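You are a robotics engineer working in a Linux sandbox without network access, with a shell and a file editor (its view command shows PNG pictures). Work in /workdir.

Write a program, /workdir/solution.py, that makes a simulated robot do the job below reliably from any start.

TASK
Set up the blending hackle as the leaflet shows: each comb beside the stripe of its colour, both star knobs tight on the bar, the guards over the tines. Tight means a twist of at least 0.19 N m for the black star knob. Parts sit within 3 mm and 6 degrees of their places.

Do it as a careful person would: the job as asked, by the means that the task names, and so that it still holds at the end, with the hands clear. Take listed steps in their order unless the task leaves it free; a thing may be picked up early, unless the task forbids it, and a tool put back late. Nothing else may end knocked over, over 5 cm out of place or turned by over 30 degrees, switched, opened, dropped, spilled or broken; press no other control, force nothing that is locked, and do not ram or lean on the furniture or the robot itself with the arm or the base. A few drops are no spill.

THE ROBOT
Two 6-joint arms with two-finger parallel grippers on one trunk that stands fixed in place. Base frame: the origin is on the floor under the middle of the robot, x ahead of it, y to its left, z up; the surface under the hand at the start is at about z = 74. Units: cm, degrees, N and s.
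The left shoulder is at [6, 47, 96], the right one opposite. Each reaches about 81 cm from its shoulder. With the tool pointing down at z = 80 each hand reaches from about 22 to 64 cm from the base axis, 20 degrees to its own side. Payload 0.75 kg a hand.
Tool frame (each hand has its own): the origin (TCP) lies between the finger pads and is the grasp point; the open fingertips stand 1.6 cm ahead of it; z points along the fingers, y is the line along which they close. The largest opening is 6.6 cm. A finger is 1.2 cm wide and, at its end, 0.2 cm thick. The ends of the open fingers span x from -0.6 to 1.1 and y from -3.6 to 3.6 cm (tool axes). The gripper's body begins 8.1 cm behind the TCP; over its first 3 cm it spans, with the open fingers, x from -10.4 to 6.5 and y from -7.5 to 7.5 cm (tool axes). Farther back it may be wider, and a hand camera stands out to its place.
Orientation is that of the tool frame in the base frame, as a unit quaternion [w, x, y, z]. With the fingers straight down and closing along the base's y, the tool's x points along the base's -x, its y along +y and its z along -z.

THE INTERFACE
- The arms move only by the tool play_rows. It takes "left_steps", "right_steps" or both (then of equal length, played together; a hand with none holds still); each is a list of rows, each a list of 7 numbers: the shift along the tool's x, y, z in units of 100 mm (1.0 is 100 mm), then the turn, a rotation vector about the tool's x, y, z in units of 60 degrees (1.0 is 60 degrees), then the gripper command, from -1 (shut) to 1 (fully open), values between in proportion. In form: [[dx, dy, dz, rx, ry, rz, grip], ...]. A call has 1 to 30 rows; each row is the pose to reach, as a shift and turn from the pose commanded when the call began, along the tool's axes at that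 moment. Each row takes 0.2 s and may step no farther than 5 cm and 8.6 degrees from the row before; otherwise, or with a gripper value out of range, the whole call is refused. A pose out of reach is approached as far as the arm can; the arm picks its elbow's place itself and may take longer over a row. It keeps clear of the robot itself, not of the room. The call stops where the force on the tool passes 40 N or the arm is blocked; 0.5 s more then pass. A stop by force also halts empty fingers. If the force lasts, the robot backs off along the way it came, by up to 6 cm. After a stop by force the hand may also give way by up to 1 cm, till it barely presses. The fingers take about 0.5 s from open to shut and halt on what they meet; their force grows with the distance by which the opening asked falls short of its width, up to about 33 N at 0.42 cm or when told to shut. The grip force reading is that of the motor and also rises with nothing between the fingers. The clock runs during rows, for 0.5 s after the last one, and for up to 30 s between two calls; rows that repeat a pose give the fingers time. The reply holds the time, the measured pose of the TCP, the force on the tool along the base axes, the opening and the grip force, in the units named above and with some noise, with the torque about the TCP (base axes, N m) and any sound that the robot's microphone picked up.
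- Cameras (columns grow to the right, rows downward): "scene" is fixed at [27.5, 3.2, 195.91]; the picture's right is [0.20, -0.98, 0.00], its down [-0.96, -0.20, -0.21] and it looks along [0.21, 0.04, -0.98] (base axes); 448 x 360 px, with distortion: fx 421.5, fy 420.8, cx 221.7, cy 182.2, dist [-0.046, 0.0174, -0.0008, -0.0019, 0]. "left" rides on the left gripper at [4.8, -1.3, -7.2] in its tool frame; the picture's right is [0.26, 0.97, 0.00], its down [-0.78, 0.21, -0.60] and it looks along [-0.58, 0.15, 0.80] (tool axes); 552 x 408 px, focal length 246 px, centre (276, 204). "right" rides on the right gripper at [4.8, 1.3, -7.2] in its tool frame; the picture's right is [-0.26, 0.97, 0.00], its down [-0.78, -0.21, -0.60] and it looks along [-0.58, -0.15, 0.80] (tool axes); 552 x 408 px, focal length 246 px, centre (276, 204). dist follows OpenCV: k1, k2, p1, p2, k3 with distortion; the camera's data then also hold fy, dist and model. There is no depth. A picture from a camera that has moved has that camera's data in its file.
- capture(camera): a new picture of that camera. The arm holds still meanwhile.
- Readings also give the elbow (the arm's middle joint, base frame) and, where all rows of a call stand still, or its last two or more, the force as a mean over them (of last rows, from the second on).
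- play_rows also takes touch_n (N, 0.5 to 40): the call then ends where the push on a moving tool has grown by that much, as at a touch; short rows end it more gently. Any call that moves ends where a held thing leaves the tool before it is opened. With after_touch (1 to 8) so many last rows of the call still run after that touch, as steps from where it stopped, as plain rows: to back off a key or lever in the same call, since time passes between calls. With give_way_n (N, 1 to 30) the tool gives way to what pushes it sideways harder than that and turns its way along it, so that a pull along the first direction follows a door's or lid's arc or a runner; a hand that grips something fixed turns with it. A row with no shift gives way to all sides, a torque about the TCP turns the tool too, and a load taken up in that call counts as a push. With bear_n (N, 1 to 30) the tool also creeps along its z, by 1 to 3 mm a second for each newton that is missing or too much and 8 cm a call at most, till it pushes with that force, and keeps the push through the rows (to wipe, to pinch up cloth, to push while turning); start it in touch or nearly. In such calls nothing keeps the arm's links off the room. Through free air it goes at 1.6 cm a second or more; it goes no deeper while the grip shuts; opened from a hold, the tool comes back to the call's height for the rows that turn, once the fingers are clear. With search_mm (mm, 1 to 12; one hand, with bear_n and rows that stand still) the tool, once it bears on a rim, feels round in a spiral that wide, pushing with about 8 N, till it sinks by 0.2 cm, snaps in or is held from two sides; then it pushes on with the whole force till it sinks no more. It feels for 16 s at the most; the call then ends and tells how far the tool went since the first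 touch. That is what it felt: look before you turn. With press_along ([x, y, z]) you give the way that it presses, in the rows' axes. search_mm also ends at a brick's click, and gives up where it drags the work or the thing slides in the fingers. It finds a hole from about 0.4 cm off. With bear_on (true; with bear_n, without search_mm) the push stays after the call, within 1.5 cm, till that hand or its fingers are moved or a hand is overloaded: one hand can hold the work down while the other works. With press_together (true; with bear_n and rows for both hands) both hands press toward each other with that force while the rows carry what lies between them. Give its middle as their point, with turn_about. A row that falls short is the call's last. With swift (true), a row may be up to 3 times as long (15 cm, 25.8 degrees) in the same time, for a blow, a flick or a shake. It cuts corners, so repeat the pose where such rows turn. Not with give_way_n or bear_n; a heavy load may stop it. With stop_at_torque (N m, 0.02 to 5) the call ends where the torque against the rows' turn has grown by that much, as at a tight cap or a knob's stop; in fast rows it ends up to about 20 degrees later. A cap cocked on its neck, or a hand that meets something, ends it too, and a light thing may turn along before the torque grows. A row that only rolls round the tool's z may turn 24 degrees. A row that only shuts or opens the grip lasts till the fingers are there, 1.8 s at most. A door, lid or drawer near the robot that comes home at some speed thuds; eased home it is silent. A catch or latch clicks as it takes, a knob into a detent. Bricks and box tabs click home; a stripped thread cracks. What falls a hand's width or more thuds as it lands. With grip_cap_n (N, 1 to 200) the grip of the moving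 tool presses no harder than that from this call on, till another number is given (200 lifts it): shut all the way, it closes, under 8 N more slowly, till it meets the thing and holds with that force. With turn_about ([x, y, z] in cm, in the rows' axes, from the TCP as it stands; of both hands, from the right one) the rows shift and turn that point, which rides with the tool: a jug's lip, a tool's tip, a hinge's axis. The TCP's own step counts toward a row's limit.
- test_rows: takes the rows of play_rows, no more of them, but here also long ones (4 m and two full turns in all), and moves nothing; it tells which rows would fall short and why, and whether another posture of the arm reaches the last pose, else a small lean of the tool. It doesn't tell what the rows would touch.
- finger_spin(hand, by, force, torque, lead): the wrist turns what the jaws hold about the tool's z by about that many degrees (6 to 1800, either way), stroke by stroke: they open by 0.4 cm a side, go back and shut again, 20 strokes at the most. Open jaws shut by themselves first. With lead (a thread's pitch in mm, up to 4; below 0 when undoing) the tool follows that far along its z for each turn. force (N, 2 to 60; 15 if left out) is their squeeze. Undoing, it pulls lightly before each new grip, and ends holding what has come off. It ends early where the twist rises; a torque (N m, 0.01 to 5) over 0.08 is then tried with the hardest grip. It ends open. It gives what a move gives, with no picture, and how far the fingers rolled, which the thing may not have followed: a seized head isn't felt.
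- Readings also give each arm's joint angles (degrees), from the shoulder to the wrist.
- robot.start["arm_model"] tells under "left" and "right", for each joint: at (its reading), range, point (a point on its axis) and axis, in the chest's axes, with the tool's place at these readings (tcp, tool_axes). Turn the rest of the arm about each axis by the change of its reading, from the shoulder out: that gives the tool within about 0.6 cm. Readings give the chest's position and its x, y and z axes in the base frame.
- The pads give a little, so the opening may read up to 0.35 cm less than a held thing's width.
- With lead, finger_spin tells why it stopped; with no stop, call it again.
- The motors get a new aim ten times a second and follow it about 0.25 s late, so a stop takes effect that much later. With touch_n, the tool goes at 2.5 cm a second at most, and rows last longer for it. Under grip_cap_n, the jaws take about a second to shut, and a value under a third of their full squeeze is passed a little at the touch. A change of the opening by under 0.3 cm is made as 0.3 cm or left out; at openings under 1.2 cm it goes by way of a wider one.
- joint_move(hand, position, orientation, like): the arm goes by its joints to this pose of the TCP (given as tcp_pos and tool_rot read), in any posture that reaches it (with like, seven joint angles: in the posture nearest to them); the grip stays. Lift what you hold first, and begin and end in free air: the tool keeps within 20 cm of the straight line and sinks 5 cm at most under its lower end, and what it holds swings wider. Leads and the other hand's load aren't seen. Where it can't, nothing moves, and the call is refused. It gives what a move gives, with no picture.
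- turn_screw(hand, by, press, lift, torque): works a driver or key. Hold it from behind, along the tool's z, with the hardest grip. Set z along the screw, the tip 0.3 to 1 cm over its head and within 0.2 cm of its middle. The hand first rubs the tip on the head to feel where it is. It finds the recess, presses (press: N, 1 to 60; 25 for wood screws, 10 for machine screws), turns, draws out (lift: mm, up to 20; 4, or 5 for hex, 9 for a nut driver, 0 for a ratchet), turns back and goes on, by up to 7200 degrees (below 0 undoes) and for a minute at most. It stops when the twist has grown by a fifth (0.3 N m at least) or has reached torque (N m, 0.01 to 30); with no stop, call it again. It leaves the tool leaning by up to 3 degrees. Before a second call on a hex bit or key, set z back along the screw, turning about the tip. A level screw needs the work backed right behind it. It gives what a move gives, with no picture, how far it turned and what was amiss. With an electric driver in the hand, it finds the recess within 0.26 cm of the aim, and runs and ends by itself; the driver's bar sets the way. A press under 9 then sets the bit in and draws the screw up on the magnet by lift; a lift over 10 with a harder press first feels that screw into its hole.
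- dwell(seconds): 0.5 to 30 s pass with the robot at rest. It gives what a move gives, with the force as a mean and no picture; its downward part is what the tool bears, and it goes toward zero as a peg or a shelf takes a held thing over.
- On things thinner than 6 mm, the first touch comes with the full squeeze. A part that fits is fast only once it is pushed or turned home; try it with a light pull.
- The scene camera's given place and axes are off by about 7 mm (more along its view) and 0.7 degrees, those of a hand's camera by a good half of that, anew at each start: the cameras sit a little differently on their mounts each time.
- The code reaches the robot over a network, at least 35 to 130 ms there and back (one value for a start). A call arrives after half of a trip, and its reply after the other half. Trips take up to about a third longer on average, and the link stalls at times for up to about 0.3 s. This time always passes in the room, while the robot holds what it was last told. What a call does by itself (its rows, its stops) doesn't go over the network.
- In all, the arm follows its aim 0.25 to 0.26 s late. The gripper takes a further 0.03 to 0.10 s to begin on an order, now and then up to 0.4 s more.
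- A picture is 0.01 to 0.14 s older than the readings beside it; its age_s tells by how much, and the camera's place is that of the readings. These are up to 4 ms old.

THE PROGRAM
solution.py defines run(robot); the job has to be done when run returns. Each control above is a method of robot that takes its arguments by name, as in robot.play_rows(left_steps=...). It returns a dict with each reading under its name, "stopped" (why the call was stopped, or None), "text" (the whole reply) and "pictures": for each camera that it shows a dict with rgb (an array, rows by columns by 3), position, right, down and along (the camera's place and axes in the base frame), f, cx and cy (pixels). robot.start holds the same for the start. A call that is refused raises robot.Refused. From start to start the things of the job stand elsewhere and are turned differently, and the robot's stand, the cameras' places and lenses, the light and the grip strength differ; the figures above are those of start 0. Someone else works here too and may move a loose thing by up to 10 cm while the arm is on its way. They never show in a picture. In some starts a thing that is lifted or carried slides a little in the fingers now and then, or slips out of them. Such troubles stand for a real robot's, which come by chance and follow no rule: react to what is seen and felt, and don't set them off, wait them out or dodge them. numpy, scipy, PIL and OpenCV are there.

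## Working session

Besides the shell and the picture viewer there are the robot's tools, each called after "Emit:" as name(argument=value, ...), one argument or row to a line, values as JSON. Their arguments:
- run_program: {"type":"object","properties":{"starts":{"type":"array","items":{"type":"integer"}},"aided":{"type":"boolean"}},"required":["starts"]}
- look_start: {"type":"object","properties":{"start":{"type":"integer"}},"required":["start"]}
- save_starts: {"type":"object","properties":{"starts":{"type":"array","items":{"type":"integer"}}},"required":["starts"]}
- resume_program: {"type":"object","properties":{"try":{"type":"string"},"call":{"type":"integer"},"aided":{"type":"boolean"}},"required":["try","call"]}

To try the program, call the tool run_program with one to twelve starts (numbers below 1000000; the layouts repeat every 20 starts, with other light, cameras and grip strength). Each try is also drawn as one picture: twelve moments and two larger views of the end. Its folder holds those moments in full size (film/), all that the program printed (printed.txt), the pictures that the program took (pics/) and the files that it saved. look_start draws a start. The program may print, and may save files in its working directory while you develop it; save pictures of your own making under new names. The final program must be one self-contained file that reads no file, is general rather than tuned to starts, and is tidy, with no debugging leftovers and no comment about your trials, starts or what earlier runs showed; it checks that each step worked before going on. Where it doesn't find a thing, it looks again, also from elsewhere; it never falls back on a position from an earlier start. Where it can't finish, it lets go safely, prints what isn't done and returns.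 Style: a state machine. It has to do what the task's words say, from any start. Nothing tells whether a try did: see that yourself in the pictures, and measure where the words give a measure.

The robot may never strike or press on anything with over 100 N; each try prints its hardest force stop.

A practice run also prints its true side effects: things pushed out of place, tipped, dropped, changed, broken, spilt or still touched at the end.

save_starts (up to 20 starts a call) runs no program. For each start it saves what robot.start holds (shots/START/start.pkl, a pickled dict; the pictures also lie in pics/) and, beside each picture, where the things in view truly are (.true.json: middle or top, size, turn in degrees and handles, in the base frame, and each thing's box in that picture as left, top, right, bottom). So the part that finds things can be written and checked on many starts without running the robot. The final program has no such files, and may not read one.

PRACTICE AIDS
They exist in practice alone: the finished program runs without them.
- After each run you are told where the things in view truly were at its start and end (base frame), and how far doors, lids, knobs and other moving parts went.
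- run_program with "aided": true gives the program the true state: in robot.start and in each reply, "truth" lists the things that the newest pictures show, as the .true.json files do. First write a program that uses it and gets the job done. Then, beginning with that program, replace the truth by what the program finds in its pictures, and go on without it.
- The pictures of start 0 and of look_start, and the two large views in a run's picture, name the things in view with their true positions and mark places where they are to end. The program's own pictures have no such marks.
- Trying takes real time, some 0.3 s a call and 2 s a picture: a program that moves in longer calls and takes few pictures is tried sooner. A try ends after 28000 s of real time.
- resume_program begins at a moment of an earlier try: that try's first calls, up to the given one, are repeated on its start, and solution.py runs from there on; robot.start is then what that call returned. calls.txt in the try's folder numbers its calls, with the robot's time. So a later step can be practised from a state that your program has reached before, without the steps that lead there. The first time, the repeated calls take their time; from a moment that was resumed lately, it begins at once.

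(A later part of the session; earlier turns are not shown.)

```bash
cd /workdir; cat src/70_hands.py
```

```text
# ------------------------------------------------------------------ handling the parts

RETREAT = 4.5  # a hand looks at a part from this far before its grasp
CLOSE = (20, 14, *WIDE[1:])  # the reaches of a fit from that near
TRIALS = np.r_[np.zeros((3, 2)), ring(0.1, 0, 4)[:, :2], ring(0.18, 0, 4, 45)[:, :2]]  # offsets from a seat, in turn


def lean_of(tool):
    return np.degrees(np.arctan2(-tool[2, 0], -tool[2, 2]))


def excess_lean(tool):
    return lean_of(tool) - np.clip(lean_of(tool), *LEANS)


class Hands(Room):
    """Moves the hands among the things; takes parts, carries them, fits them and sets them down."""

    def holders(self):
        return [arm for arm in self.arms if arm.part]

    def nearest_arm(self, pose):
        return min(self.arms, key=lambda arm: arm.distance(pose[:3, 3]))

    @staticmethod
    def lowest(arm, pose):
        """The height of the lowest point of the hand at this pose, with what it holds."""
        shapes = [*finger_screens(pose, arm.opening), (pose, [PALM])]
        if arm.part:
            shapes.append((pose @ arm.hold, arm.part.kind.bodies))
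        return min(apply(place, body.corners)[:, 2].min() for place, bodies in shapes for body in bodies)

    def raised(self, arm, pose):
        for _ in range(2):
            pose = arm.nearest(shift(z=max(0, SAFE - self.lowest(arm, pose))) @ pose)
        return pose

    def travel(self, goals):
        """Leads the hands to their goals, high over all things. Two hands with one part go straight."""
        paths = {}
        for arm, goal in goals.items():
            ends = [arm.solve(self.raised(arm, pose)) for pose in (arm.pose, goal)]
            way = np.linspace(*ends, 2 if len(self.holders()) == 2 else 8)
            paths[arm] = arm.route([*(self.raised(arm, arm.pose_at(angles)) for angles in way), goal],
                                   2.5 if arm.part else 3.5)
        drive(paths)

    @staticmethod
    def rise(arms, height):
        drive({arm: arm.route([arm.nearest(shift(z=height) @ arm.pose)], 1.2) for arm in arms})

    def park(self, *arms):
        away = [arm for arm in arms if apart(arm.pose, lookout(arm, 0)) > 2]
        if away:
            self.travel({arm: lookout(arm, 0) for arm in away})

    def make_way(self, arm):
        self.park(*(other for other in self.arms if other is not arm))

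    def clearance(self, pose, opening, obstacles):
        """How far the hand keeps from the obstacles and from the wall at the table's right end."""
        shapes = [*finger_screens(pose, opening), (pose, [PALM, WRIST])]
        return min(min(body.distance(apply(inverse(place), obstacles)).min(),
                       apply(place, body.corners)[:, 1].min() - self.wall + 1)
                   for place, bodies in shapes for body in bodies)

    def strain(self, arm, wanted, opening, obstacles, tipping=20.0):
        """How ill a tool pose suits the arm among the obstacles. The hand may be tipped so far to reach it."""
        pose = arm.nearest(wanted)
        angles, tipped = arm.solve(pose), np.linalg.norm(difference(wanted, pose)[3:])
        pitch, spin = angles[4:]
        if not in_range(angles) or tipped > tipping or abs(spin) > 150:
            return np.inf
        gap = min(self.clearance(shift(z=z) @ pose, opening, obstacles) for z in (0, 1.5, 3))
        strain = (tipped / 8 + abs(spin) / 90 + abs(spin - arm.angles[5]) / 300 + max(22 - pitch, 0) / 8
                  + 6 * max(0.7 - gap, 0))
        return strain if strain < 12 else np.inf

    def easiest(self, arm, poses, opening, but=(), tipping=20.0, burdens=0.0):
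        """The number of the tool pose that suits best, or None."""
        obstacles = self.obstacles(but)
        costs = np.add([self.strain(arm, pose, opening, obstacles, tipping) for pose in poses], burdens)
        return int(costs.argmin()) if np.isfinite(costs).any() else None

    def grasp_for(self, arm, part, grasps):
        """The best of the grasps; a hand that is before the part already likes to stay as it is.

        A toppled part has its own grasps, of which those are best that let it be stood up."""
        burdens = 0.0
        if toppled(part.pose):
            grasps = part.kind.righting_grasps(part.pose)
            burdens = np.array([abs(excess_lean(grasp)) / 8 + (lean_of(grasp) ** 2 + lean_of(part.pose @ grasp) ** 2) / 2000
                                for grasp in grasps])
        poses = [part.pose @ grasp for grasp in grasps]
        if np.linalg.norm(arm.tips - part.pose[:3, 3]) < 2 * RETREAT:
            burdens = burdens + np.array([np.linalg.norm(difference(arm.pose, pose)[3:]) / 25 for pose in poses])
        best = self.easiest(arm, poses, part.kind.opening, [part], burdens=burdens)
        return None if best is None else grasps[best]

    def grasps_towards(self, arm, part, wish):
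        """Grasps that can take the part, with about the lean that the hand needs to reach the wish, or None."""
        kind, leans = part.kind, range(8, 41, 4)
        needed = next((lean for lean in leans if any(arm.reaches(wish @ grasp) for grasp in kind.grasps(lean))), 40)
        for lean in sorted(leans, key=lambda lean: abs(lean - needed - 3)):
            if self.grasp_for(arm, part, kind.grasps(lean)) is not None:
                return kind.grasps(lean)
        return None

    def sight(self, arm, part):
        """The pose of a loose part as the hand before it sees it."""
        view, kind = arm.view(), part.kind
        screens = self.screens([part])
        fit = kind.fit(view, part.pose, CLOSE, screens)
        if fit.share < 0.7:
            view.hide(screens)
            guesses = kind.search([view], part.pose[:2, 3] - 11, part.pose[:2, 3] + 11)[:3]
            fit = max([fit, *(kind.fit(view, guess, WIDE) for guess in guesses)], key=Fit.worth)
        if fit.share < 0.85 and kind.falls:
            near = fit.pose if fit.share > 0.3 else part.pose
            fit = max([fit, *(kind.fit(view, kind.lying(near, fall), WIDE, screens, 2)
                              for fall in [np.eye(4), *kind.falls])], key=Fit.worth)
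        if fit.share < 0.55 or fit.count < 15:
            raise Trouble(f"the {kind.name} is not where it was")
        turned = difference(part.pose, fit.pose)[5]
        return fit.pose @ turn(z=wrap(turned, kind.symmetry) - turned)

    def take(self, part, choices):
        """Takes a loose part; choices tells for each hand that is to hold it the grasps to choose from."""
        kind, seen = part.kind, None
        for _ in range(4):
            grasps = {arm: self.grasp_for(arm, part, options) for arm, options in choices.items()}
            if any(grasp is None for grasp in grasps.values()):
                raise (Rethink if seen else Trouble)(f"the fingers can't get at the {kind.name}")
            hovers = {arm: arm.nearest(part.pose @ grasp @ shift(z=-RETREAT)) for arm, grasp in grasps.items()}
            if seen and all(within(arm.pose, hover, 2, 25) for arm, hover in hovers.items()):
                break
            for arm in choices:
                arm.opening = max(kind.opening, 4.0)
            self.travel(hovers)
            seen = {arm: self.sight(arm, part) for arm in choices}
            before, part.pose = part.pose, next(iter(seen.values()))
            if toppled(before) != toppled(part.pose):
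                raise Rethink(f"the {kind.name} lies otherwise than it seemed")
        else:
            raise Trouble(f"the {kind.name} does not stay in one place")
        grip(choices, kind.opening)
        drive({arm: arm.route([arm.nearest(shift(z=z) @ seen[arm] @ grasp) for z in (3, 0)], 1.2)
               for arm, grasp in grasps.items()})
        grip(choices, 0)
        if not all(kind.fills(arm.width) for arm in choices):
            raise Trouble(f"the fingers did not get the {kind.name}")
        self.loose.remove(part)
        for arm in choices:
            arm.part = part
            arm.hold = arm.taken = kind.squared(inverse(arm.pose) @ seen[arm])
        self.rise(choices, 3)
        for arm in choices:
            self.see_held(arm, arm.view())

    def lookalikes(self, part):
        """The bodies against which a comb shows no edge: the other combs and the stripe of its colour."""
        kind = part.kind
        if kind.colour not in STRIPES:
            return []
        return [(self.block, [STRIPES[kind.colour]])] + [(pose, kind.bodies[:2]) for pose, other in self.things([part])
                                                         if other is kind]

    def see_held(self, arm, view):
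        """Measures how the part lies in the fingers: much as it was taken, unless it has clearly slid or swung."""
        kind, held = arm.part.kind, arm.pose @ arm.hold
        screens = [*self.screens([arm.part]), view.veil(self.lookalikes(arm.part))]
        fit = max((fit_pose([view], kind.model, held, kind.play, reaches, screens, arm.pose @ arm.taken)
                   for reaches in (WIDE[-3:], WIDE)), key=Fit.worth)
        for angles in ((0,), (6, -6, 14, -14)):
            if fit.share < 0.93:
                guesses = [shift(z=-drop) @ arm.pose @ TIPS @ turn(y=angle) @ inverse(TIPS) @ arm.hold
                           for drop in (0, 0.4, 0.8, 1.3) for angle in angles]
                guesses += [held @ variant for variant in kind.variants[1:3]]
                slid = best_fit([view], kind.model, guesses, np.multiply(kind.play, [2, 1, 1, 1, 1, 1]), WIDE[1:], screens, 1)
                if slid.worth() > 1.25 * fit.worth() and slid.share > 0.72:
                    fit, arm.taken = slid, inverse(arm.pose) @ slid.pose
        if not kind.fills(arm.width) or fit.share < 0.5 and kind.tint(view, held) < -0.2:
            raise Trouble(f"the {kind.name} is not seen in the fingers")
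        if fit.share > 0.5:
            arm.hold = inverse(arm.pose) @ fit.pose

    def let_go(self):
        """Opens the hands that hold a part, lifts them off it and gives the part, which counts as loose."""
        arms = self.holders()
        part = arms[0].part
        part.pose = arms[0].pose @ arms[0].hold
        grip(arms, part.kind.opening)
        self.loose.append(part)
        for arm in arms:
            arm.part = None
        self.rise(arms, 3.5)
        return part

    def put_down(self, wish):
        """Stands the held part on free ground near the wish, as upright as the hand's lean allows."""
        def standing(arm, spot):
            tool = spot @ inverse(arm.hold)
            tool = tool @ TIPS @ turn(y=excess_lean(tool)) @ inverse(TIPS)
            return shift(z=TABLE - kind.bottom(tool @ arm.hold)) @ tool

        arms = self.holders()
        kind = arms[0].part.kind
        obstacles, least, best = self.obstacles(), np.inf, None
        for cost, spot in self.free_spots(kind, wish):
            for way in (spot @ turn(z=angle) for angle in kind.turns if cost + 2 < least):
                if all(arm.reaches(standing(arm, way)) for arm in arms):
                    total = cost + 3 * self.strain(arms[0], standing(arms[0], way), kind.opening, obstacles)
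                    if total < least:
                        least, best = total, way
        if best is None:
            raise Trouble(f"there is no room for the {kind.name}")
        self.set_down(lambda arm: standing(arm, best))

    def set_down(self, goal):
        """Carries the held part to where it rests on the ground; goal gives each hand's pose there."""
        arms = self.holders()
        self.travel({arm: arm.nearest(shift(z=1.5) @ goal(arm)) for arm in arms})
        for arm in arms:
            self.see_held(arm, arm.view())
        drive({arm: arm.route([arm.nearest(shift(z=-0.15) @ goal(arm))], 0.6) for arm in arms}, free=False)
        self.let_go()

    def see_seat(self, view, seat):
        """The seat as the view has it, or as it is reckoned while known things hide the block."""
        edges = apply(self.block, block_model(apply(inverse(self.block), view.eye))[:, :3])
        block = self.see_block(view) if view.shows(edges, self.screens([BLOCK])).sum() >= 18 else self.block
        if block is None:
            raise Trouble("the block is not where it was")
        return block @ seat

    @staticmethod
    def foot(arm):
        """The point of the held part's underside that lies under the fingertips, in the tool's frame."""
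        return apply(arm.hold, [*apply(inverse(arm.hold), TIPS[:3, 3])[:2], -arm.part.kind.height])

    def aim(self, seat):
        """Looks with each holding hand, and gives the pose that it would have with the part seated.

        A part in two hands pivots in their fingers, so there each hand keeps its lean and minds its own end,
        and what they disagree on lengthwise is shared."""
        goals, arms = {}, self.holders()
        for arm in arms:
            view = arm.view()
            self.see_held(arm, view)
            place, foot = self.see_seat(view, seat), self.foot(arm)
            goal = place @ inverse(arm.hold if len(arms) == 1 else arm.taken)
            goals[arm] = shift(*apply(place @ inverse(arm.hold), foot) - apply(goal, foot)) @ goal
        misses = {arm: self.miss(arm, goal) @ place[:3, 0] for arm, goal in goals.items()}
        shared = np.mean(list(misses.values()))
        return {arm: shift(*(misses[arm] - shared) * place[:3, 0]) @ goal for arm, goal in goals.items()}

    def miss(self, arm, goal):
        return apply(arm.pose, self.foot(arm)) - apply(goal, self.foot(arm))

    def centre(self, goals):
        """Brings the held part right over its goal with the wrists alone, whose joints stick the least.

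        Gives the goals straight under the poses that the hands then have."""
        for _ in range(5):
            steps = {arm: (-self.miss(arm, goal) * [1, 1, 0], difference(arm.pose, goal)[5]) for arm, goal in goals.items()}
            if all(np.linalg.norm(offset) < 0.045 and abs(spin) < 0.5 for offset, spin in steps.values()):
                break
            drive({arm: arm.route([arm.swung(self.foot(arm), offset) @ turn(z=spin)])
                   for arm, (offset, spin) in steps.items()})
        return {arm: shift(z=-self.miss(arm, goal)[2]) @ arm.pose for arm, goal in goals.items()}

    def hover(self, seat, height):
        """Brings the held part to this height over its seat, by looking and moving in turn. Gives the hands' goals."""
        for _ in range(5):
            goals = self.aim(seat)
            misses = np.array([self.miss(*goal) for goal in goals.items()])
            if np.linalg.norm(misses[:, :2], axis=1).max() < 0.12 and np.abs(misses[:, 2] - height).max() < 0.25:
                break
            self.move_over(goals, [shift(z=height)], 0.5)
        return goals

    @staticmethod
    def move_over(goals, offsets, speed, **options):
        drive({arm: arm.route([arm.nearest(offset @ goal) for offset in offsets], speed)
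               for arm, goal in goals.items()}, **options)

    def approach(self, seat, rim, berth=0.0):
        """Carries the held part to just over the rim that it has to pass. High up it keeps a berth lengthwise."""
        aside = shift(*berth * (self.block @ seat)[:3, 0])
        self.travel({arm: self.raised(arm, aside @ self.block @ seat @ inverse(arm.hold)) for arm in self.holders()})
        goals = self.aim(seat)
        height = max(min(self.miss(*goal)[2] for goal in goals.items()) - 1, rim + 1)
        self.move_over(goals, [aside @ shift(z=height), aside @ shift(z=(height + rim + 1) / 2), shift(z=rim + 1)], 1.5)

    def lower(self, seat, rim, rest=0.0, snug=True, feel=False):
        """Lowers the held part into its seat, from over the rim that it has to pass, to where it comes to rest.

        A snug part is centred first and taken past the rim by a step of its own.
        With feel, a hand that is left on the rim again feels round for the way in."""
        def sinks(targets, depth):
            self.move_over(targets, [shift(z=depth)], 0.4, free=False)
            limit = max(min((rim + rest) / 2, rest + 0.45), depth + 0.35)
            for arm, goal in goals.items():
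                if feel and attempt > 1 and self.miss(arm, goal)[2] > limit:
                    arm.feel()
                    grip(goals, 0)
            return all(self.miss(arm, goal)[2] < limit for arm, goal in goals.items())

        for attempt, (x, y) in enumerate(TRIALS):
            goals = self.hover(seat @ shift(x, y), rim + 0.3)
            if not snug or sinks(self.centre(goals), max(rim - 0.6, rest - 0.2)):
                if snug and rim - 0.6 < rest - 0.2 or sinks(goals, rest - 0.2):
                    return
            self.move_over(goals, [shift(z=rim + 0.9)], 0.6)
        raise Trouble(f"the {self.holders()[0].part.kind.name} does not go into its place")

    def vantage(self, arm, kind, place, screens, views):
        """A pose, high over all things and unlike those of the views, that shows a seat well from aslant."""
        foot, scores = apply(place, kind.middle), []
        for swing, back, side in itertools.product((0, 40, -40, 80, -80), (3, 10), (-7, 0, 7)):
            pose = flat(*foot, yaw_of(arm.pose @ DOWN) + swing) @ hand_pose((-back, side, 0), 0, 10)
            pose = self.raised(arm, pose)
            if arm.reaches(pose):
                view = arm.outlook(pose)
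                points = apply(place, kind.seated_model(apply(inverse(place), view.eye))[:, :3])
                fresh = all(np.linalg.norm(view.eye - other.eye) > 6 for other in views)
                aslant = unit(view.eye - foot)[2] < 0.93
                scores.append((view.shows(points, screens).sum() * fresh * aslant * (1 - abs(swing) / 200), pose))
        if not scores:
            raise Trouble(f"the {kind.name}'s place can't be looked at")
        return max(scores, key=lambda score: score[0])[1]

    def seated(self, kind, seat, views, arm=None, but=()):
        """The pose on the block of a part that sits in the seat, or None if two views show none.

        Views are taken as far as those at hand don't do, and added to them."""
        arm, denials = arm or self.nearest_arm(self.block @ seat), 0
        screens = self.screens([BLOCK, self.sitter(kind, seat), *but])
        for number in range(len(views) + 3):
            if number == len(views):
                self.make_way(arm)
                arm.opening = OPEN
                self.travel({arm: self.vantage(arm, kind, self.block @ seat, screens, views)})
                views.append(arm.view())
                views[-1].block = self.see_seat(views[-1], np.eye(4))
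            view = views[number]
            fit = kind.fit_seated(view, view.block @ seat, screens)
            if fit.expected >= 25 and unit(view.eye - apply(fit.pose, kind.middle))[2] < 0.95:
                if fit.share > 0.6:
                    return inverse(view.block) @ fit.pose
                denials += 1
            if denials >= 2 and number >= len(views) - 1:
                break
        return None
```

```bash
cd /workdir; cat src/90_job.py
```

```text
# ------------------------------------------------------------------ the job

FIRM = (0.3, 0.23)  # N m, over the twist that a knob is to have: at first, and for fingers that slip before that
FIRM_STROKES = 3  # so many strokes have to meet it
KNOB_RIM, KNOB_REST = STUD_TOP - BAR_HEIGHT, 0.6  # over its seat: on top of the stud, and on the thread's start
NEAR_SEAT = 0.22  # a knob that is seen no higher over its seat may be on the bar
GUARD_RIM, GUARD_REST = GUARD_HEIGHT - GUARD_ROOF, 0.4  # over its seat: on top of the tines, and nearly down on them
EASY_REACH = 57.0  # this far from its shoulder a hand still reaches the table upright
SETBACKS, MOST_PULLS, MOST_TRIES, MOST_STEPS = 14, 30, 8, 200


class State(enum.Enum):
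    CALIBRATE, SURVEY, CHOOSE, STAGE, TOW, COMB, BAR, KNOB, TIGHTEN, GUARD, INSPECT, RECOVER, FINISH, END = range(14)


STEPS = {BLUE_COMB: State.COMB, RED_COMB: State.COMB, BAR: State.BAR, KNOB: State.KNOB, GUARD: State.GUARD}


class Job(Hands):
    """The state machine. Each state has a method of its name, which checks its work and gives the next state."""

    def __init__(self, robot):
        super().__init__(robot)
        self.robot = robot
        self.kind = None  # of the part that is next by the leaflet
        self.slack = []  # the knobs that are on their studs and not tight yet
        self.towed_to = None
        self.pulls = self.low_strokes = self.firm_strokes = self.setbacks = 0

    def run(self):
        state = State.CALIBRATE
        for count in itertools.count():
            state = self.step(state if count < MOST_STEPS else State.FINISH)
            if state is State.END:
                break

    def step(self, state):
        try:
            return getattr(self, state.name.lower())()
        except (Trouble, self.robot.Refused) as trouble:
            print(f"{state.name.lower()}: {trouble}")
            self.setbacks += 1
            if state is State.FINISH:
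                return State.END
            if self.setbacks >= SETBACKS:
                return State.FINISH
            return State.CHOOSE if isinstance(trouble, Rethink) else State.RECOVER

    def calibrate(self):
        for arm in self.arms:
            if not arm.find_fingers(self.robot.start["pictures"][arm.name]):
                arm.go(lookout(arm, 0), straight=False)
                arm.find_fingers(self.robot.capture(camera=arm.name)["pictures"][arm.name])
        return State.SURVEY

    def survey(self):
        self.park(*self.arms)
        for arm in self.arms:
            arm.opening = OPEN
        views = self.look_round()
        if self.kind:
            self.review([BLUE_COMB, RED_COMB] if self.kind is RED_COMB else [self.kind])
        self.take_stock(views)
        return State.CHOOSE

    def review(self, kinds):
        """Looks anew which seats of these kinds are taken."""
        views = []
        for kind in kinds:
            for seat in SEATS[kind]:
                known, pose = self.sitter(kind, seat), self.seated(kind, seat, [] if kind is GUARD else views, but=self.loose)
                if known and pose is None:
                    self.fitted.remove(known)
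                    self.slack = [knob for knob in self.slack if knob is not known]
                elif known and kind is GUARD:
                    known.pose = pose
                elif pose is not None and not known:
                    self.fitted.append(Part(kind, seat if kind is KNOB else pose))
                    self.slack += self.fitted[-1:] * (kind is KNOB)

    def askew(self):
        """The guards on the tines that are not well within their bounds. These widen as a guard's tries go by."""
        found = []
        for guard in (part for part in self.fitted if part.kind is GUARD):
            middle, leeway = guard.pose @ shift(*GUARD.middle), min(guard.tries, 3)
            if (min(apart(seat, middle) for seat in SEATS[GUARD]) > 0.21 + 0.02 * leeway
                    or np.hypot(tilt_of(middle), wrap(yaw_of(middle), 180)) > 4 + 0.4 * leeway):
                found.append(guard)
        return found

    def choose(self):
        for guard in self.askew()[:1]:
            if guard.tries < MOST_TRIES:
                self.unseat(guard)
        self.kind = KNOB if self.slack else next((kind for kind in SEATS if self.empty_seats(kind)), None)
        if self.kind is None:
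            return State.INSPECT
        if self.parts(KNOB) and not self.knob_at_hand() and not self.slack and (self.kind is KNOB or self.setbacks < 2):
            return State.STAGE
        if self.towed_to is None or not within(self.block, self.towed_to, 4, 10):
            return State.TOW
        if self.slack:
            return State.TIGHTEN
        if not self.parts(self.kind):
            raise Trouble(f"no {self.kind.name} is to be seen")
        return STEPS[self.kind]

    def parts(self, kind):
        return [part for part in self.loose if part.kind is kind]

    # -- the block

    def tow(self):
        """One step towards having the block where both arms reach all of its places."""
        fault, pull = Tow(self).plan()
        for bar in self.parts(BAR):
            if self.pulls < MOST_PULLS and Tow(self, [bar]).plan()[0] < fault - 0.5:
                self.pulls += 1
                return self.pass_on(self.nearest_arm(bar.pose), bar, flat(self.front + 20, self.wall + 8, TABLE, 0))
        if pull is None or self.pulls >= MOST_PULLS:
            self.towed_to = self.block
            return State.CHOOSE
        self.pulls += 1
        self.pull(*pull)
        return State.TOW

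    def pull(self, side, end, heading, length):
        """Drags the block by a stud, with the fingers closing along the way."""
        arm, way = self.left if side > 0 else self.right, turn(z=heading)[:3, 0]
        handle = shift(end * STUD_X, 0, 1.25 + BAR_HEIGHT * (not self.empty_seats(BAR)))
        point = (self.block @ handle)[:3, 3]
        bearing = arm.bearing(point)
        facing = bearing + wrap(heading + 90 - bearing, 180)
        # A nearly straight arm feels its own friction as a large force, so the hand leans till the elbow is bent.
        most = 42 - 16 * abs(np.cos(np.radians(heading - bearing)))
        lean = next((lean for lean in range(0, 44, 2) if min(
            arm.solve(hand_pose(point + step, facing, lean, bearing))[2] for step in (0, length * way))
            > (55 if lean < most else 36)), 44)
        lift = 0.012 * lean * abs(np.cos(np.radians(heading - bearing)))

        def grasp(block):
            return hand_pose((block @ handle)[:3, 3] + [0, 0, lift], facing, lean, bearing) @ shift(z=0.85)

        self.make_way(arm)
        arm.opening = 4.0
        self.travel({arm: arm.nearest(grasp(self.block) @ shift(z=-6))})
        before = self.block
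        start = grasp(self.see_seat(arm.view(), np.eye(4)))
        if not within(before, self.block, 1.5, 4):
            return
        grip([arm], 2.2)
        arm.go(start @ shift(z=-2.5), start, speed=1.0)
        grip([arm], 0)
        force, origin, stops = np.zeros(3), arm.tips, 0
        for step in range(int(length / 2) + 6):
            gone = (arm.tips - origin) @ way
            if gone > length - 0.6 or arm.width < 0.3 or stops > 2:
                break
            goal = arm.nearest(shift(*way * min(gone + min(0.7 + 0.5 * step, 2), length)) @ start)
            stops += not arm.go(goal, speed=0.8, free=False, push=np.r_[force[:2], 7], may_stop=True)
            force = arm.push()
        arm.go(arm.pose, free=False)
        grip([arm], 2.4)
        self.block = shift(*(arm.tips - origin)[:2]) @ self.block
        self.calibration.add("block", self.block)
        arm.opening = 4.0
        arm.go(arm.nearest(arm.pose @ shift(z=-3)), speed=1.5)
        self.travel({arm: lookout(arm, 3)})
        self.see_seat(arm.view(), np.eye(4))

    # -- the parts

    def relay(self, kind):
        """The place behind the block where the hands pass a part to each other."""
        along = self.block @ turn(z=0 if self.block[1, 0] > 0 else 180)
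        return along @ shift(0, -RELAY, TABLE - BLOCK_TOP + kind.height)

    def pass_on(self, arm, part, wish):
        """Moves a part to free ground near the wish."""
        grasps = self.grasps_towards(arm, part, wish)
        if grasps is None:
            raise Trouble(f"the fingers can't get at the {part.kind.name}")
        self.make_way(arm)
        self.take(part, {arm: grasps})
        self.put_down(wish)
        return State.CHOOSE

    def knob_arm(self):
        """The hand that is to fit the next knob. Each serves the stud on its side, the left one first."""
        seats = self.empty_seats(KNOB)
        return self.left if len(seats) > 1 else self.nearest_arm(self.block @ seats[0])

    def knob_at_hand(self):
        arm, knob = self.knob_arm(), self.queue(KNOB)[0]
        return (arm.distance(knob.pose[:3, 3]) < EASY_REACH and arm.side * knob.pose[1, 3] > 22 and not toppled(knob.pose)
                and self.grasp_for(arm, knob, KNOB.grasps(LEAN)) is not None)

    def stage(self):
        """One step towards having the next knob upright beside the hand that is to fit it.

        That is done early, since the hands pass it to each other where the block and its tines will be."""
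        arm, knob = self.knob_arm(), self.queue(KNOB)[0]
        beside = flat(self.front + 8, 52 * arm.side, TABLE + KNOB.height, 0)
        if self.grasps_towards(arm, knob, beside):
            return self.pass_on(arm, knob, beside)
        between = flat(self.front + 5, 0, TABLE + KNOB.height, 0) if self.towed_to is None else self.relay(KNOB)
        return self.pass_on(self.right if arm is self.left else self.left, knob, shift(y=2 * arm.side) @ between)

    def turned_for(self, arm, seat):
        """The seat, turned the way that suits the hand that holds its part."""
        ways = [seat @ turn(z=angle) for angle in arm.part.kind.turns]
        best = self.easiest(arm, [self.block @ way @ inverse(arm.hold) for way in ways], 0)
        if best is None:
            raise Trouble(f"the {arm.part.kind.name}'s place is out of reach")
        return ways[best]

    def confirm(self, arm, seat):
        """Lets go of the held part and looks whether it sits in its seat. Then it counts as fitted."""
        part = self.let_go()
        pose = self.seated(part.kind, seat, [], arm, [part])
        if pose is None:
            raise Trouble(f"the {part.kind.name} does not sit in its place")
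        self.loose.remove(part)
        self.fitted.append(part)
        part.pose = pose

    def queue(self, kind):
        """The loose parts of a kind in their turn: any that lies on the block, then the nearest to their hand."""
        arms = [self.knob_arm()] if kind is KNOB else self.arms
        return sorted(self.parts(kind), key=lambda part: min(arm.distance(part.pose[:3, 3]) for arm in arms) - 100 * part.on_block())

    def comb(self):
        """Fills the farthest empty pocket, with a comb that the hand can take at the lean that it needs there."""
        combs = self.queue(self.kind)
        arm = self.nearest_arm(combs[0].pose)
        seat = max(self.empty_seats(self.kind), key=lambda seat: arm.distance((self.block @ seat)[:3, 3]))
        lean = next((lean for lean in range(4, 44, 2) if any(
            arm.reaches(self.block @ seat @ shift(z=2.5) @ grasp) for grasp in self.kind.grasps(lean))), 44) + 2
        grasps = self.kind.grasps(lean)
        comb = next((comb for comb in combs if self.grasp_for(arm, comb, grasps) is not None), None)
        if comb is None:
            return self.pass_on(arm, combs[0], flat(47, 54 * arm.side, TABLE + self.kind.height, 0))
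        self.make_way(arm)
        self.take(comb, {arm: grasps})
        seat = self.turned_for(arm, seat)
        place = self.block @ seat
        self.approach(seat, POCKET_DEPTH, 0.5 * np.sign((arm.shoulder - place[:3, 3]) @ place[:3, 0]))
        self.lower(seat, POCKET_DEPTH, snug=False)
        self.confirm(arm, seat)
        return State.CHOOSE

    def bar(self):
        bar = self.queue(BAR)[0]
        bar.pose = bar.pose @ turn(z=0 if bar.pose[1, 0] > 0 else 180)
        choices = {self.right: BAR.grasps(BAR_LEAN, -BAR_GRIP)[:1], self.left: BAR.grasps(BAR_LEAN, -BAR_GRIP)[1:]}
        if any(self.easiest(arm, [bar.pose @ grasps[0]], BAR.opening, [bar], 1) is None for arm, grasps in choices.items()):
            return self.pass_on(self.nearest_arm(bar.pose), bar, self.relay(BAR))
        self.take(bar, choices)
        seat = SEATS[BAR][0] @ turn(z=0 if self.block[1, 0] > 0 else 180)
        self.approach(seat, STUD_TOP)
        self.lower(seat, STUD_TOP, feel=True)
        self.confirm(self.right, seat)
        return State.CHOOSE

    def knob(self):
        arm, knob = self.knob_arm(), self.queue(KNOB)[0]
        seat = max(self.empty_seats(KNOB), key=lambda seat: arm.side * (self.block @ seat)[1, 3])
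        self.make_way(arm)
        self.take(knob, {arm: KNOB.grasps(LEAN)})
        held = seat @ turn(z=180 * (seat[0, 3] > 0) + yaw_of(KNOB.grasps(LEAN)[0] @ arm.hold))
        self.approach(held, KNOB_RIM)
        self.lower(held, KNOB_RIM, KNOB_REST, feel=True)
        self.stroke(arm, arm.pose @ arm.hold @ turn(z=-STROKE) @ inverse(arm.hold), KNOB_REST)
        self.slack.append(knob)
        self.fitted.append(knob)
        knob.pose, arm.part = seat @ shift(z=KNOB_REST), None
        return State.TIGHTEN

    def stroke(self, arm, goal, height):
        """Turns the knob in the fingers, and counts the stroke if the wrist met a firm twist with the knob on the bar.

        While it is high on its thread they press it down, lest it be lifted off. Only a slow stroke feels the twist."""
        low, firm = height < NEAR_SEAT, float(np.interp(self.low_strokes, (11, 16), FIRM))
        arm.go(goal, speed=1.2 if low else 3.5, free=False, push=np.array([0, 0, -4.0 * (height > 0.3)]),
               may_stop=True, stop_at_torque=firm)
        if low:
            self.low_strokes += 1
            self.firm_strokes += "torque" in (arm.reply["stopped"] or "") or arm.twist() > firm

    def tighten(self):
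        """Turns a knob down its stud, stroke by stroke, till the wrist feels the twist that it is to have."""
        knob = self.slack[0]
        seat = flat(*knob.pose[:2, 3], SEATS[KNOB][0][2, 3], 180 * (knob.pose[0, 3] > 0))
        place, height = self.block @ seat, knob.pose[2, 3] - seat[2, 3]
        arm = self.nearest_arm(place)

        def grasp(angle):
            return arm.nearest(place @ shift(z=height) @ turn(z=angle) @ KNOB.grasps(LEAN)[0])

        if arm.opening > 0:
            self.make_way(arm)
            arm.opening = KNOB.opening
            self.travel({arm: arm.nearest(shift(z=3) @ grasp(0))})
            place = self.see_seat(arm.view(), seat)
            arm.go(grasp(0), speed=1.0)
        for _ in range(50):
            grip([arm], KNOB.width + 0.9)
            arm.go(grasp(STROKE))
            view = arm.view()
            place = self.see_seat(view, seat)
            fit = KNOB.fit_seated(view, place @ shift(z=height), self.screens([knob]))
            if fit.share < 0.45:
                raise Trouble("the knob is not on its stud")
            height = difference(place, fit.pose)[2]
            knob.pose = seat @ shift(z=height)
            for _ in range(3):
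                if not within(arm.pose, grasp(STROKE), 0.3, 5):
                    arm.go(grasp(STROKE))
            grip([arm], 0)
            self.stroke(arm, grasp(-STROKE), height)
            if self.firm_strokes >= FIRM_STROKES or not KNOB.fills(arm.width):
                break
        held = KNOB.fills(arm.width)
        grip([arm], KNOB.width + 0.9 if held else 0)
        if held:
            arm.go(grasp(0))
        self.rise([arm], 3)
        grip([arm], KNOB.opening)
        if self.firm_strokes < FIRM_STROKES:
            raise Rethink("the knob is not tight yet")
        self.slack.remove(knob)
        self.low_strokes = self.firm_strokes = 0
        return State.CHOOSE

    def guard(self):
        """Sets a guard on its tines. It hangs on their tips, and level only if it is let go right over them."""
        guard = self.queue(GUARD)[0]
        arm = self.nearest_arm(guard.pose)
        seat = max(self.empty_seats(GUARD), key=lambda seat: (self.block @ seat)[0, 3])
        self.make_way(arm)
        self.take(guard, {arm: GUARD.grasps(LEAN, -GUARD_GRIP)})
        seat = self.turned_for(arm, seat)
        target = shift(*guard.trim) @ seat
        self.approach(target, GUARD_RIM)
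        self.lower(target, GUARD_RIM, GUARD_REST)
        for _ in range(2):
            self.centre(self.aim(target))
        self.confirm(arm, seat)
        return State.CHOOSE

    def unseat(self, guard):
        """Has a guard that hangs askew put on once more, aimed against its miss."""
        guard.tries += 1
        guard.trim = np.clip(guard.trim - 0.6 * np.array([guard.pose[0, 3], guard.pose[1, 2]]), -0.15, 0.15)
        guard.pose = self.block @ guard.pose
        self.fitted.remove(guard)
        self.loose.append(guard)

    # -- the end

    def inspect(self):
        """Looks over all seats once more. A guard that has come off or hangs askew is put on again."""
        self.kind = GUARD
        self.review(SEATS)
        lacking = [kind for kind in SEATS if self.empty_seats(kind)]
        if lacking:
            return State.SURVEY if lacking == [GUARD] else State.FINISH
        return State.CHOOSE if any(guard.tries < MOST_TRIES for guard in self.askew()) else State.FINISH

    def recover(self):
        """Puts back what is held and gets the hands clear, so that the table can be looked over anew."""
        for arm in self.arms:
            arm.resume()
        for holder in self.holders()[:1]:
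            part = holder.part
            with contextlib.suppress(Trouble):
                if part.on_block():
                    self.put_down(flat(self.front + 10, 35 * holder.side, TABLE + part.kind.height, yaw_of(part.pose)))
                else:
                    self.set_down(lambda arm: part.pose @ inverse(arm.hold))
        if self.holders():
            self.let_go()
        for arm in self.arms:
            if arm.opening == 0:
                grip([arm], arm.width + 1.4)
        return State.SURVEY

    def finish(self):
        self.recover()
        self.park(*self.arms)
        left = [f"{len(self.empty_seats(kind))} x {kind.name} not fitted" for kind in SEATS if self.empty_seats(kind)]
        left += ["a knob is not tight"] * bool(self.slack) + ["a guard hangs askew"] * bool(self.askew())
        print("Not done: " + ", ".join(left) if left else "The hackle is set up.")
        return State.END


def run(robot):
    Job(robot).run()
```

```bash
cd /workdir; cat src/40_parts.py
```

```text
# ------------------------------------------------------------------ the parts

RED_CHANNEL, GREEN_CHANNEL = np.array([1.0, 0, 0]), np.array([0, 1.0, 0])
WARM = np.array([1.0, 0, -1.0])

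# The block's frame: origin in the middle of its top, x along it, the blue stripe towards +y.
BLOCK_TOP, BLOCK_LENGTH, BLOCK_WIDTH = 77.6, 29.0, 9.6
POCKET_X, POCKET_Y, POCKET_DEPTH = (-6.75, -2.25, 2.25, 6.75), 1.7, 1.2
STUD_X, STUD_TOP, STRIPE_Y = 12.2, 2.1, 3.76
BLOCK_ROWS = [(0, 0, BLOCK_LENGTH, BLOCK_WIDTH, RED_CHANNEL, 1), (0, STRIPE_Y, 17.56, 0.88, RED_CHANNEL, -1),
              (0, -STRIPE_Y, 17.56, 0.88, GREEN_CHANNEL, -1),
              *[(x, POCKET_Y, 4.1, 1.91, RED_CHANNEL, -1) for x in POCKET_X],
              *[(x, -POCKET_Y, 4.1, 1.91, GREEN_CHANNEL, -1) for x in POCKET_X]]
STRIPES = {"blue": box(17.56, 0.88, -0.01, 0.01, y=STRIPE_Y), "red": box(17.56, 0.88, -0.01, 0.01, y=-STRIPE_Y)}
WOOD = box(BLOCK_LENGTH, BLOCK_WIDTH, -2.65, 0)
TRAY_TOP, TRAY_FLOOR, TRAY_SIZE, TRAY_RIM = 75.3, 74.6, np.array([33.9, 26.0]), 0.52


def block_model(eye):
    sides = outline_rows([WOOD], eye, WARM)
    return np.vstack([sides[sides[:, 2] < -0.1], *(rectangle_rows(x, y, 0, length, width, colour, eye, sign)
                                                   for x, y, length, width, colour, sign in BLOCK_ROWS)])


def tray_model(eye):
    (length, width), rim = TRAY_SIZE, TRAY_RIM
    outer = outline_rows([box(length, width, TABLE - TRAY_TOP, 0)], eye, WARM)
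    rows = [outer]
    for axis, side in itertools.product((0, 1), (1, -1)):
        inward, half = -side * np.eye(3)[axis], np.r_[TRAY_SIZE / 2 - rim, 0]
        middle, along = -inward * half, np.eye(3)[1 - axis] * half
        middle[2] = TRAY_FLOOR - TRAY_TOP if inward @ (eye - middle) > 0 else 0
        rows.append(edge_rows(middle - along, middle + along, inward, WARM, eye))
    return np.vstack(rows)


def search_block(views):
    plan = Plan((16, -36), (78, 32), 0.4)
    top = [(0, 0, BLOCK_LENGTH, BLOCK_WIDTH, 1.0), (0, STRIPE_Y, 18, 0.9, -1), (0, -STRIPE_Y, 18, 0.9, -1)]
    around = [(0, 0, BLOCK_LENGTH + 6, BLOCK_WIDTH + 6, 1.0), (0, 0, BLOCK_LENGTH, BLOCK_WIDTH, -1.0)]
    layers = [(plan.layer(views, "wood", BLOCK_TOP), top), (plan.layer(views, "table", BLOCK_TOP), around),
              (plan.layer(views, "blue", BLOCK_TOP), [(0, STRIPE_Y, 18, 0.9, 4)]),
              (plan.layer(views, "red", BLOCK_TOP), [(0, -STRIPE_Y, 18, 0.9, 4)])]
    return [flat(x, y, BLOCK_TOP, yaw) for _, x, y, yaw in plan.search(layers, np.arange(-180, 180, 4), 3)]


def with_blue_left(view, block):
    """The block's pose, turned round if its bluer stripe lies on the wrong side."""
    warmth = []
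    for y in (STRIPE_Y, -STRIPE_Y):
        points = apply(block, np.linspace((-8, y, 0), (8, y, 0), 33))
        colours = view.sample(view.rgb, view.project(points))[view.shows(points)] + 8
        warmth.append(np.log(colours[:, 0] / colours[:, 2]).mean() if len(colours) else 0.4)
    return block if warmth[0] < warmth[1] else block @ turn(z=180)


def search_tray(views, side):
    plan = Plan((15, side * 35 - 35), (85, side * 35 + 35), 0.4)
    length, width = TRAY_SIZE
    rim = [(0, 0, length + 0.6, width + 0.6, 2), (0, 0, length - 1.8, width - 1.8, -2)]
    inner = [(0, 0, length - 2, width - 2, 1), (0, 0, length - 7, width - 7, -1)]
    outer = [(0, 0, length + 6, width + 6, 1), (0, 0, length + 1, width + 1, -1)]
    layers = [(plan.layer(views, shade, TRAY_TOP), shape) for shade, shape in
              (("wood", rim), ("grey", inner), ("table", outer))]
    score, x, y, yaw = plan.search(layers, np.arange(-24, 25, 2))[0]
    return score, flat(x, y, TRAY_TOP, yaw)


# A comb's frame: origin between the tines where the fingertips take it, x along the row of tines.
COMB_GRIP, COMB_HEIGHT = 6.7, 9.2
COMB_COLOURS = {"blue": np.array([0.5, -1.5, 1.0]), "red": np.array([0.8, -1.6, 0.8])}
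COMB_CORE = [box(3.76, 1.56, 0.12 - COMB_GRIP, 1.1 - COMB_GRIP), box(3.76, 0.66, 1.09 - COMB_GRIP, 3.1 - COMB_GRIP)]
COMB_SUNK = [box(3.8, 1.6, 1.1 - COMB_GRIP, 1.15 - COMB_GRIP), box(3.82, 0.62, 1.14 - COMB_GRIP, 3.2 - COMB_GRIP)]
COMB_BODIES = [box(4.05, 0.95, 1.2 - COMB_GRIP, 3.25 - COMB_GRIP), box(4.05, 1.85, -COMB_GRIP, 1.25 - COMB_GRIP),
               box(3.7, 0.32, 3.25 - COMB_GRIP, COMB_HEIGHT - COMB_GRIP)]


def comb_model(colour, core=COMB_CORE):
    def model(eye):
        rows = outline_rows(core, eye, COMB_COLOURS[colour], rounding=0.12, spacing=0.007)
        enter, leave = COMB_BODIES[2].pierce(eye, rows[:, :3])
        return rows[enter > leave]
    return model


def comb_search(colour):
    def search(views, low, high):
        plan = Plan(low, high, 0.2)
        layer = plan.layer(views, colour, TRAY_FLOOR + 0.3, TRAY_FLOOR + 1.4, TRAY_FLOOR + 2.5, unseen=-1)
        shape = [(0, 0, 4, 0.9, 1.0), (0, 0, 4.8, 2.2, -0.15)]
        return [flat(x, y, TRAY_FLOOR + COMB_GRIP, yaw)
                for score, x, y, yaw in plan.search([(layer, shape)], np.arange(0, 180, 10), 6, (3, 2)) if score > -0.3]
    return search


# The frames of the bar, a guard and a knob: origin in the middle of the top, x along the part or through a lobe.
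BAR_LENGTH, BAR_WIDTH, BAR_HEIGHT = 27.2, 2.3, 1.2
GUARD_LENGTH, GUARD_WIDTH, GUARD_HEIGHT = 19.2, 1.6, 2.6
KNOB_RADIUS, KNOB_HEIGHT = 1.343, 1.8
BAR_BODIES, BAR_CORE = [box(BAR_LENGTH, BAR_WIDTH, -BAR_HEIGHT, 0)], [box(27.14, 2.24, -1.15, 0)]
GUARD_BODIES = [box(GUARD_LENGTH, GUARD_WIDTH, -GUARD_HEIGHT, 0)]
KNOB_BODIES = [Convex(np.vstack([ring(KNOB_RADIUS, z, 6, phase) for z in (-1.09, -0.08) for phase in (6.2, -6.2)]
                                + [ring(1.23, 0, 12, 15)])), prism(0.68, -KNOB_HEIGHT, -1.08, 12)]


def bar_model(eye):
    holes = [circle_rows(x, 0.39, GREY, eye, False) for x in (STUD_X, -STUD_X)]
    return np.vstack([outline_rows(BAR_CORE, eye, GREY, False), crease_rows(BAR_CORE, eye, GREY), *holes])


def guard_model(eye):
    return np.vstack([outline_rows(GUARD_BODIES, eye, GREY, False), crease_rows(GUARD_BODIES, eye, GREY)])


def knob_model(eye):
    rows = [outline_rows(KNOB_BODIES, eye, -GREY, spacing=0.007)]
    if unit(eye)[2] > 0.2:
        rows.append(circle_rows(0, 0.338, -GREY, eye))
    return np.vstack(rows)


def disc(radius):
    return cv2.getStructuringElement(cv2.MORPH_ELLIPSE, (2 * int(radius) + 1,) * 2)


def search_bar(views, low, high):
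    plan = Plan(low, high, 0.3)
    light, wood, table = (plan.layer(views, shade, TABLE + 2) for shade in ("light", "wood", "table"))
    ridge = np.sqrt(cv2.morphologyEx(light, cv2.MORPH_TOPHAT, disc(2.4 / plan.cell))) - np.maximum(wood, table) / 2
    strip = [(0, 0, BAR_LENGTH, BAR_WIDTH, 1.3), (0, 0, BAR_LENGTH + 4, BAR_WIDTH + 1.5, -0.3)]
    return [flat(x, y, TABLE + 2, yaw) for _, x, y, yaw in plan.search([(ridge, strip)], np.arange(0, 180, 3), 5)]


def search_guards(views, low, high):
    plan = Plan(low, high, 0.25)
    wood = plan.layer(views, "wood", TRAY_TOP + 0.6, TRAY_TOP + 1.5, unseen=-1)
    light = plan.layer(views, "light", TRAY_TOP + 2, unseen=-1)
    ridge = np.sqrt(cv2.morphologyEx(light, cv2.MORPH_TOPHAT, disc(2 / plan.cell))) + 0.3 * wood
    strip = [(0, 0, GUARD_LENGTH, GUARD_WIDTH, 2), (0, 0, GUARD_LENGTH + 3, GUARD_WIDTH + 1.8, -0.8)]
    return [flat(x, y, TRAY_TOP + GUARD_HEIGHT, yaw)
            for _, x, y, yaw in plan.search([(ridge, strip)], np.arange(0, 180, 3), 6, (9, 2))]


def search_knobs(views, low, high):
    """Spots from which it gets lighter in all directions."""
    plan, spots = Plan(low, high, 0.2), 0
    for view in views:
        light = np.log(cv2.GaussianBlur(plan.layer([view], "light", TRAY_FLOOR + 1.3), (0, 0), 1) + 1.4)
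        light[plan.layer([view], "free", TRAY_FLOOR + 1.3) < 0.5] = np.nan
        rises = [np.subtract(*(ndimage.shift(light, radius * way, order=0, cval=np.nan) for radius in (1.9, 0.9)))
                 for way in ring(1 / plan.cell, 0, 12)[:, :2]]
        near = 1 / (1 + (np.linalg.norm(plan.grid - view.eye[:2], axis=2) / 30) ** 4)
        spots = spots + near * np.maximum(np.clip(np.nan_to_num(rises) / 0.2, -1, 1).mean(0), 0) ** 3
    return [flat(x, y, TRAY_FLOOR + KNOB_HEIGHT, 0)
            for score, x, y, _ in plan.search([(spots, [(0, 0, 0.6, 0.6, 1)])], [0], 4) if score > 0.35]


def search_border(views, low, high, axis):
    """Where the table begins, going along a base axis."""
    plan = Plan(low, high, 0.25)
    table = np.sum([np.clip(plan.layer([view], "table", TABLE), -0.3, 1) for view in views], (0, 2 - axis))
    rise = np.convolve(table, np.repeat([1, -1], 8), "same")
    return low[axis] + plan.cell * (7.5 + rise[8:-8].argmax())


def level(pose):
    return flat(*pose[:3, 3], yaw_of(pose))


def toppled(pose):
    return tilt_of(pose) > 25


class Kind:
    """A sort of thing: its shape, how it is found and fitted in pictures, and how the fingers take it.

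    variants are other first guesses for a fit; width is what the shut fingers read on it, depth how far
    under its origin their tips go, and play how much it shifts in them as they shut."""

    symmetry = 180  # the turn about its upright that leaves it the same
    turns = (0, 180)  # the turns about its upright from which the fingers take it
    falls = ()  # the turns that take it from upright to the ways in which it lies once it has toppled

    def __init__(self, name, colour, bodies, model, search=None, variants=(), width=0.0, depth=0.0, play=()):
        self.name, self.colour, self.bodies, self.model, self.search = name, colour, bodies, model, search
        self.variants, self.width, self.depth, self.play = [np.eye(4), *variants], width, depth, play
        self.seated_model = model
        self.skin = np.vstack([np.linspace(a, b, int(np.linalg.norm(b - a) / 0.7) + 2)
                               for body in bodies for a, b, _, _ in body.edges])
        self.size, self.height = np.ptp(self.skin, axis=0), -self.skin[:, 2].min()
        self.middle = bodies[0].corners.mean(0)
        self.opening = width + 1.4

    def fills(self, width):
        """Whether shut fingers that read this width may have it between them."""
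        return max(self.width - 0.35, 0.05) < width < self.width + 0.35

    def bottom(self, pose):
        return apply(pose, self.skin)[:, 2].min()

    def lying(self, pose, fall):
        """Its pose on the same spot of the same ground, turned from upright by the fall."""
        result = shift(*apply(pose, self.middle)) @ fall @ shift(*-self.middle)
        return shift(z=self.bottom(pose) - self.bottom(result)) @ result

    def grasps(self, lean, x=0.0):
        """Tool poses in the thing's frame."""
        return [turn(z=angle) @ hand_pose((x, 0, -self.depth), 0, lean) for angle in self.turns]

    def righting_grasps(self, pose):
        """For a toppled thing: tool poses in its frame that close along the axis about which it fell."""
        upward, tilt = np.degrees(np.arctan2(pose[2, 1], pose[2, 0])), tilt_of(pose)
        return [shift(*self.middle) @ turn(z=upward) @ turn(y=tilt - lean) @ hand_pose((0, 0, -0.4), heading)
                for heading, most in ((0, LEANS[1]), (180, -LEANS[0])) for lean in np.linspace(0, min(most, tilt), 5)]

    def squared(self, hold):
        """A pose in the tool's frame after the flat pads have shut on the thing and set it straight."""
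        tips = TIPS[:3, 3]
        pinched = apply(inverse(hold), tips) * [1, 0, 1] if self.symmetry == 180 else self.middle
        up = unit(hold[:3, 2] * [1, 0, 1])
        along = unit(np.cross(hold[:3, 1] * (1 if self.symmetry < 180 else [0, 1, 0]), up))
        result = frame(np.c_[along, np.cross(up, along), up], apply(hold, pinched) * [1, 0, 1])
        return result @ shift(*-pinched)

    def tint(self, view, pose, screens=()):
        """From -1 to 1: how well the picture has this kind's colour where the pose puts it."""
        inside = view.cover([(pose, self.bodies[:1])]) & (view.shade("free") > 0) & ~view.cover(screens)
        return view.shade(self.colour)[inside].mean() if inside.any() else -0.5

    def fit(self, view, guess, reaches, screens=(), variants=None):
        """Fits a loose thing of this kind near the guess. Edges round another colour don't count."""
        sigma = [1.5, 1.5, 0.7, 3, 3, min(20, 120 / self.size[0])]
        guesses = [guess @ variant for variant in self.variants[:variants]]
        fit = best_fit([view], self.model, guesses, sigma, reaches, screens, 0.9)
        if self.tint(view, fit.pose, screens) < -0.7:
            fit.share = 0.0
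        return fit

    def fit_seated(self, view, place, screens):
        return fit_pose([view], self.seated_model, place, [0.05, 0.05, 0.05, 0.3, 0.3, 0.5], (3, 2, 1.5), screens)


class KnobKind(Kind):
    symmetry, turns = 60, range(0, 360, 15)
    falls = [turn(z=bearing) @ turn(y=tilt) @ turn(z=bearing) for tilt in (47, 90) for bearing in range(0, 360, 30)]
    falls += [turn(y=180)]

    def fit_seated(self, view, place, screens):
        """It may be turned any way, and be anywhere on its thread."""
        guesses = [place @ shift(z=z) @ turn(z=angle) for z in (0, 0.4, -0.4) for angle in (0, 20, 40)]
        return best_fit([view], self.model, guesses, [0.1, 0.1, 0.2, 1, 1, 20], NEAR, screens, 0.75)


class GuardKind(Kind):
    def fit_seated(self, view, place, screens):
        """Its slot has play, so it may sit shifted or rolled. Its long edges are easily mistaken for others."""
        guesses = [place @ shift(z=-1.7) @ turn(x=roll) @ shift(z=1.7) for roll in (0, 6, -6)]
        fit = best_fit([view], self.model, guesses, [0.3, 0.2, 0.05, 5, 0.3, 0.7], NEAR, screens, 0.95)
        fit.share *= fit.share > 0.8
        return fit


class CombKind(Kind):
    def __init__(self, colour):
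        super().__init__(colour + " comb", colour, COMB_BODIES, comb_model(colour), comb_search(colour),
                         (turn(z=25), turn(z=-25)), 0.17, 0.0, (0.12, 0.07, 0.12, 0.7, 1.5, 1))
        self.seated_model = comb_model(colour, COMB_SUNK)

    def fit_seated(self, view, place, screens):
        """An empty pocket has much the same edges, so the colour counts too."""
        fit = super().fit_seated(view, place, screens)
        fit.share *= self.tint(view, fit.pose, screens) > -0.4
        return fit


BLOCK = Kind("block", "wood", [box(BLOCK_LENGTH, BLOCK_WIDTH, TABLE - BLOCK_TOP, -0.02)], block_model)
TRAY = Kind("tray", "grey", [box(*TRAY_SIZE, TABLE - TRAY_TOP, 0)], tray_model)
BLUE_COMB, RED_COMB = CombKind("blue"), CombKind("red")
LENGTHWISE = [shift(x) for x in (0.8, -0.8, 2.2, -2.2)]
BAR = Kind("bar", "grey", BAR_BODIES, bar_model, search_bar, LENGTHWISE, 2.26, 0.75, (0.3, 0.5, 0.5, 2, 3, 3))
GUARD = GuardKind("guard", "wood", GUARD_BODIES, guard_model, search_guards, LENGTHWISE, 1.5, 1.1,
                  (0.3, 0.05, 0.3, 0.5, 3, 1.5))
KNOB = KnobKind("knob", "black", KNOB_BODIES, knob_model, search_knobs,
                [turn(z=20), turn(z=40), *(turn(z=72 * k) @ shift(x=0.8) for k in range(5))], 2.5, 0.75,
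                (0.3, 0.3, 0.15, 3, 3, 15))

# Where the parts belong, in the block's frame and in the leaflet's order.
TINE_TOP, GUARD_ROOF = COMB_HEIGHT - POCKET_DEPTH, 0.7
SEATS = {BLUE_COMB: [shift(x, POCKET_Y, COMB_GRIP - POCKET_DEPTH) for x in POCKET_X],
         RED_COMB: [shift(x, -POCKET_Y, COMB_GRIP - POCKET_DEPTH) for x in POCKET_X],
         BAR: [shift(z=BAR_HEIGHT)],
         KNOB: [shift(x, 0, BAR_HEIGHT + KNOB_HEIGHT) for x in (STUD_X, -STUD_X)],
         GUARD: [shift(0, y, TINE_TOP + GUARD_ROOF) for y in (POCKET_Y, -POCKET_Y)]}


class Part:
    """A part with its pose: in the base frame while it is loose, in the block's frame once it is fitted."""

    def __init__(self, kind, pose):
        self.kind, self.pose = kind, pose
        self.tries, self.trim = 0, np.zeros(2)  # how often it was put on anew, and how far off its seat it is aimed

    def on_block(self):
        """Whether a loose part rests as high as it only can on the block."""
        return self.kind.bottom(self.pose) > BLOCK_TOP - POCKET_DEPTH - 0.3
```

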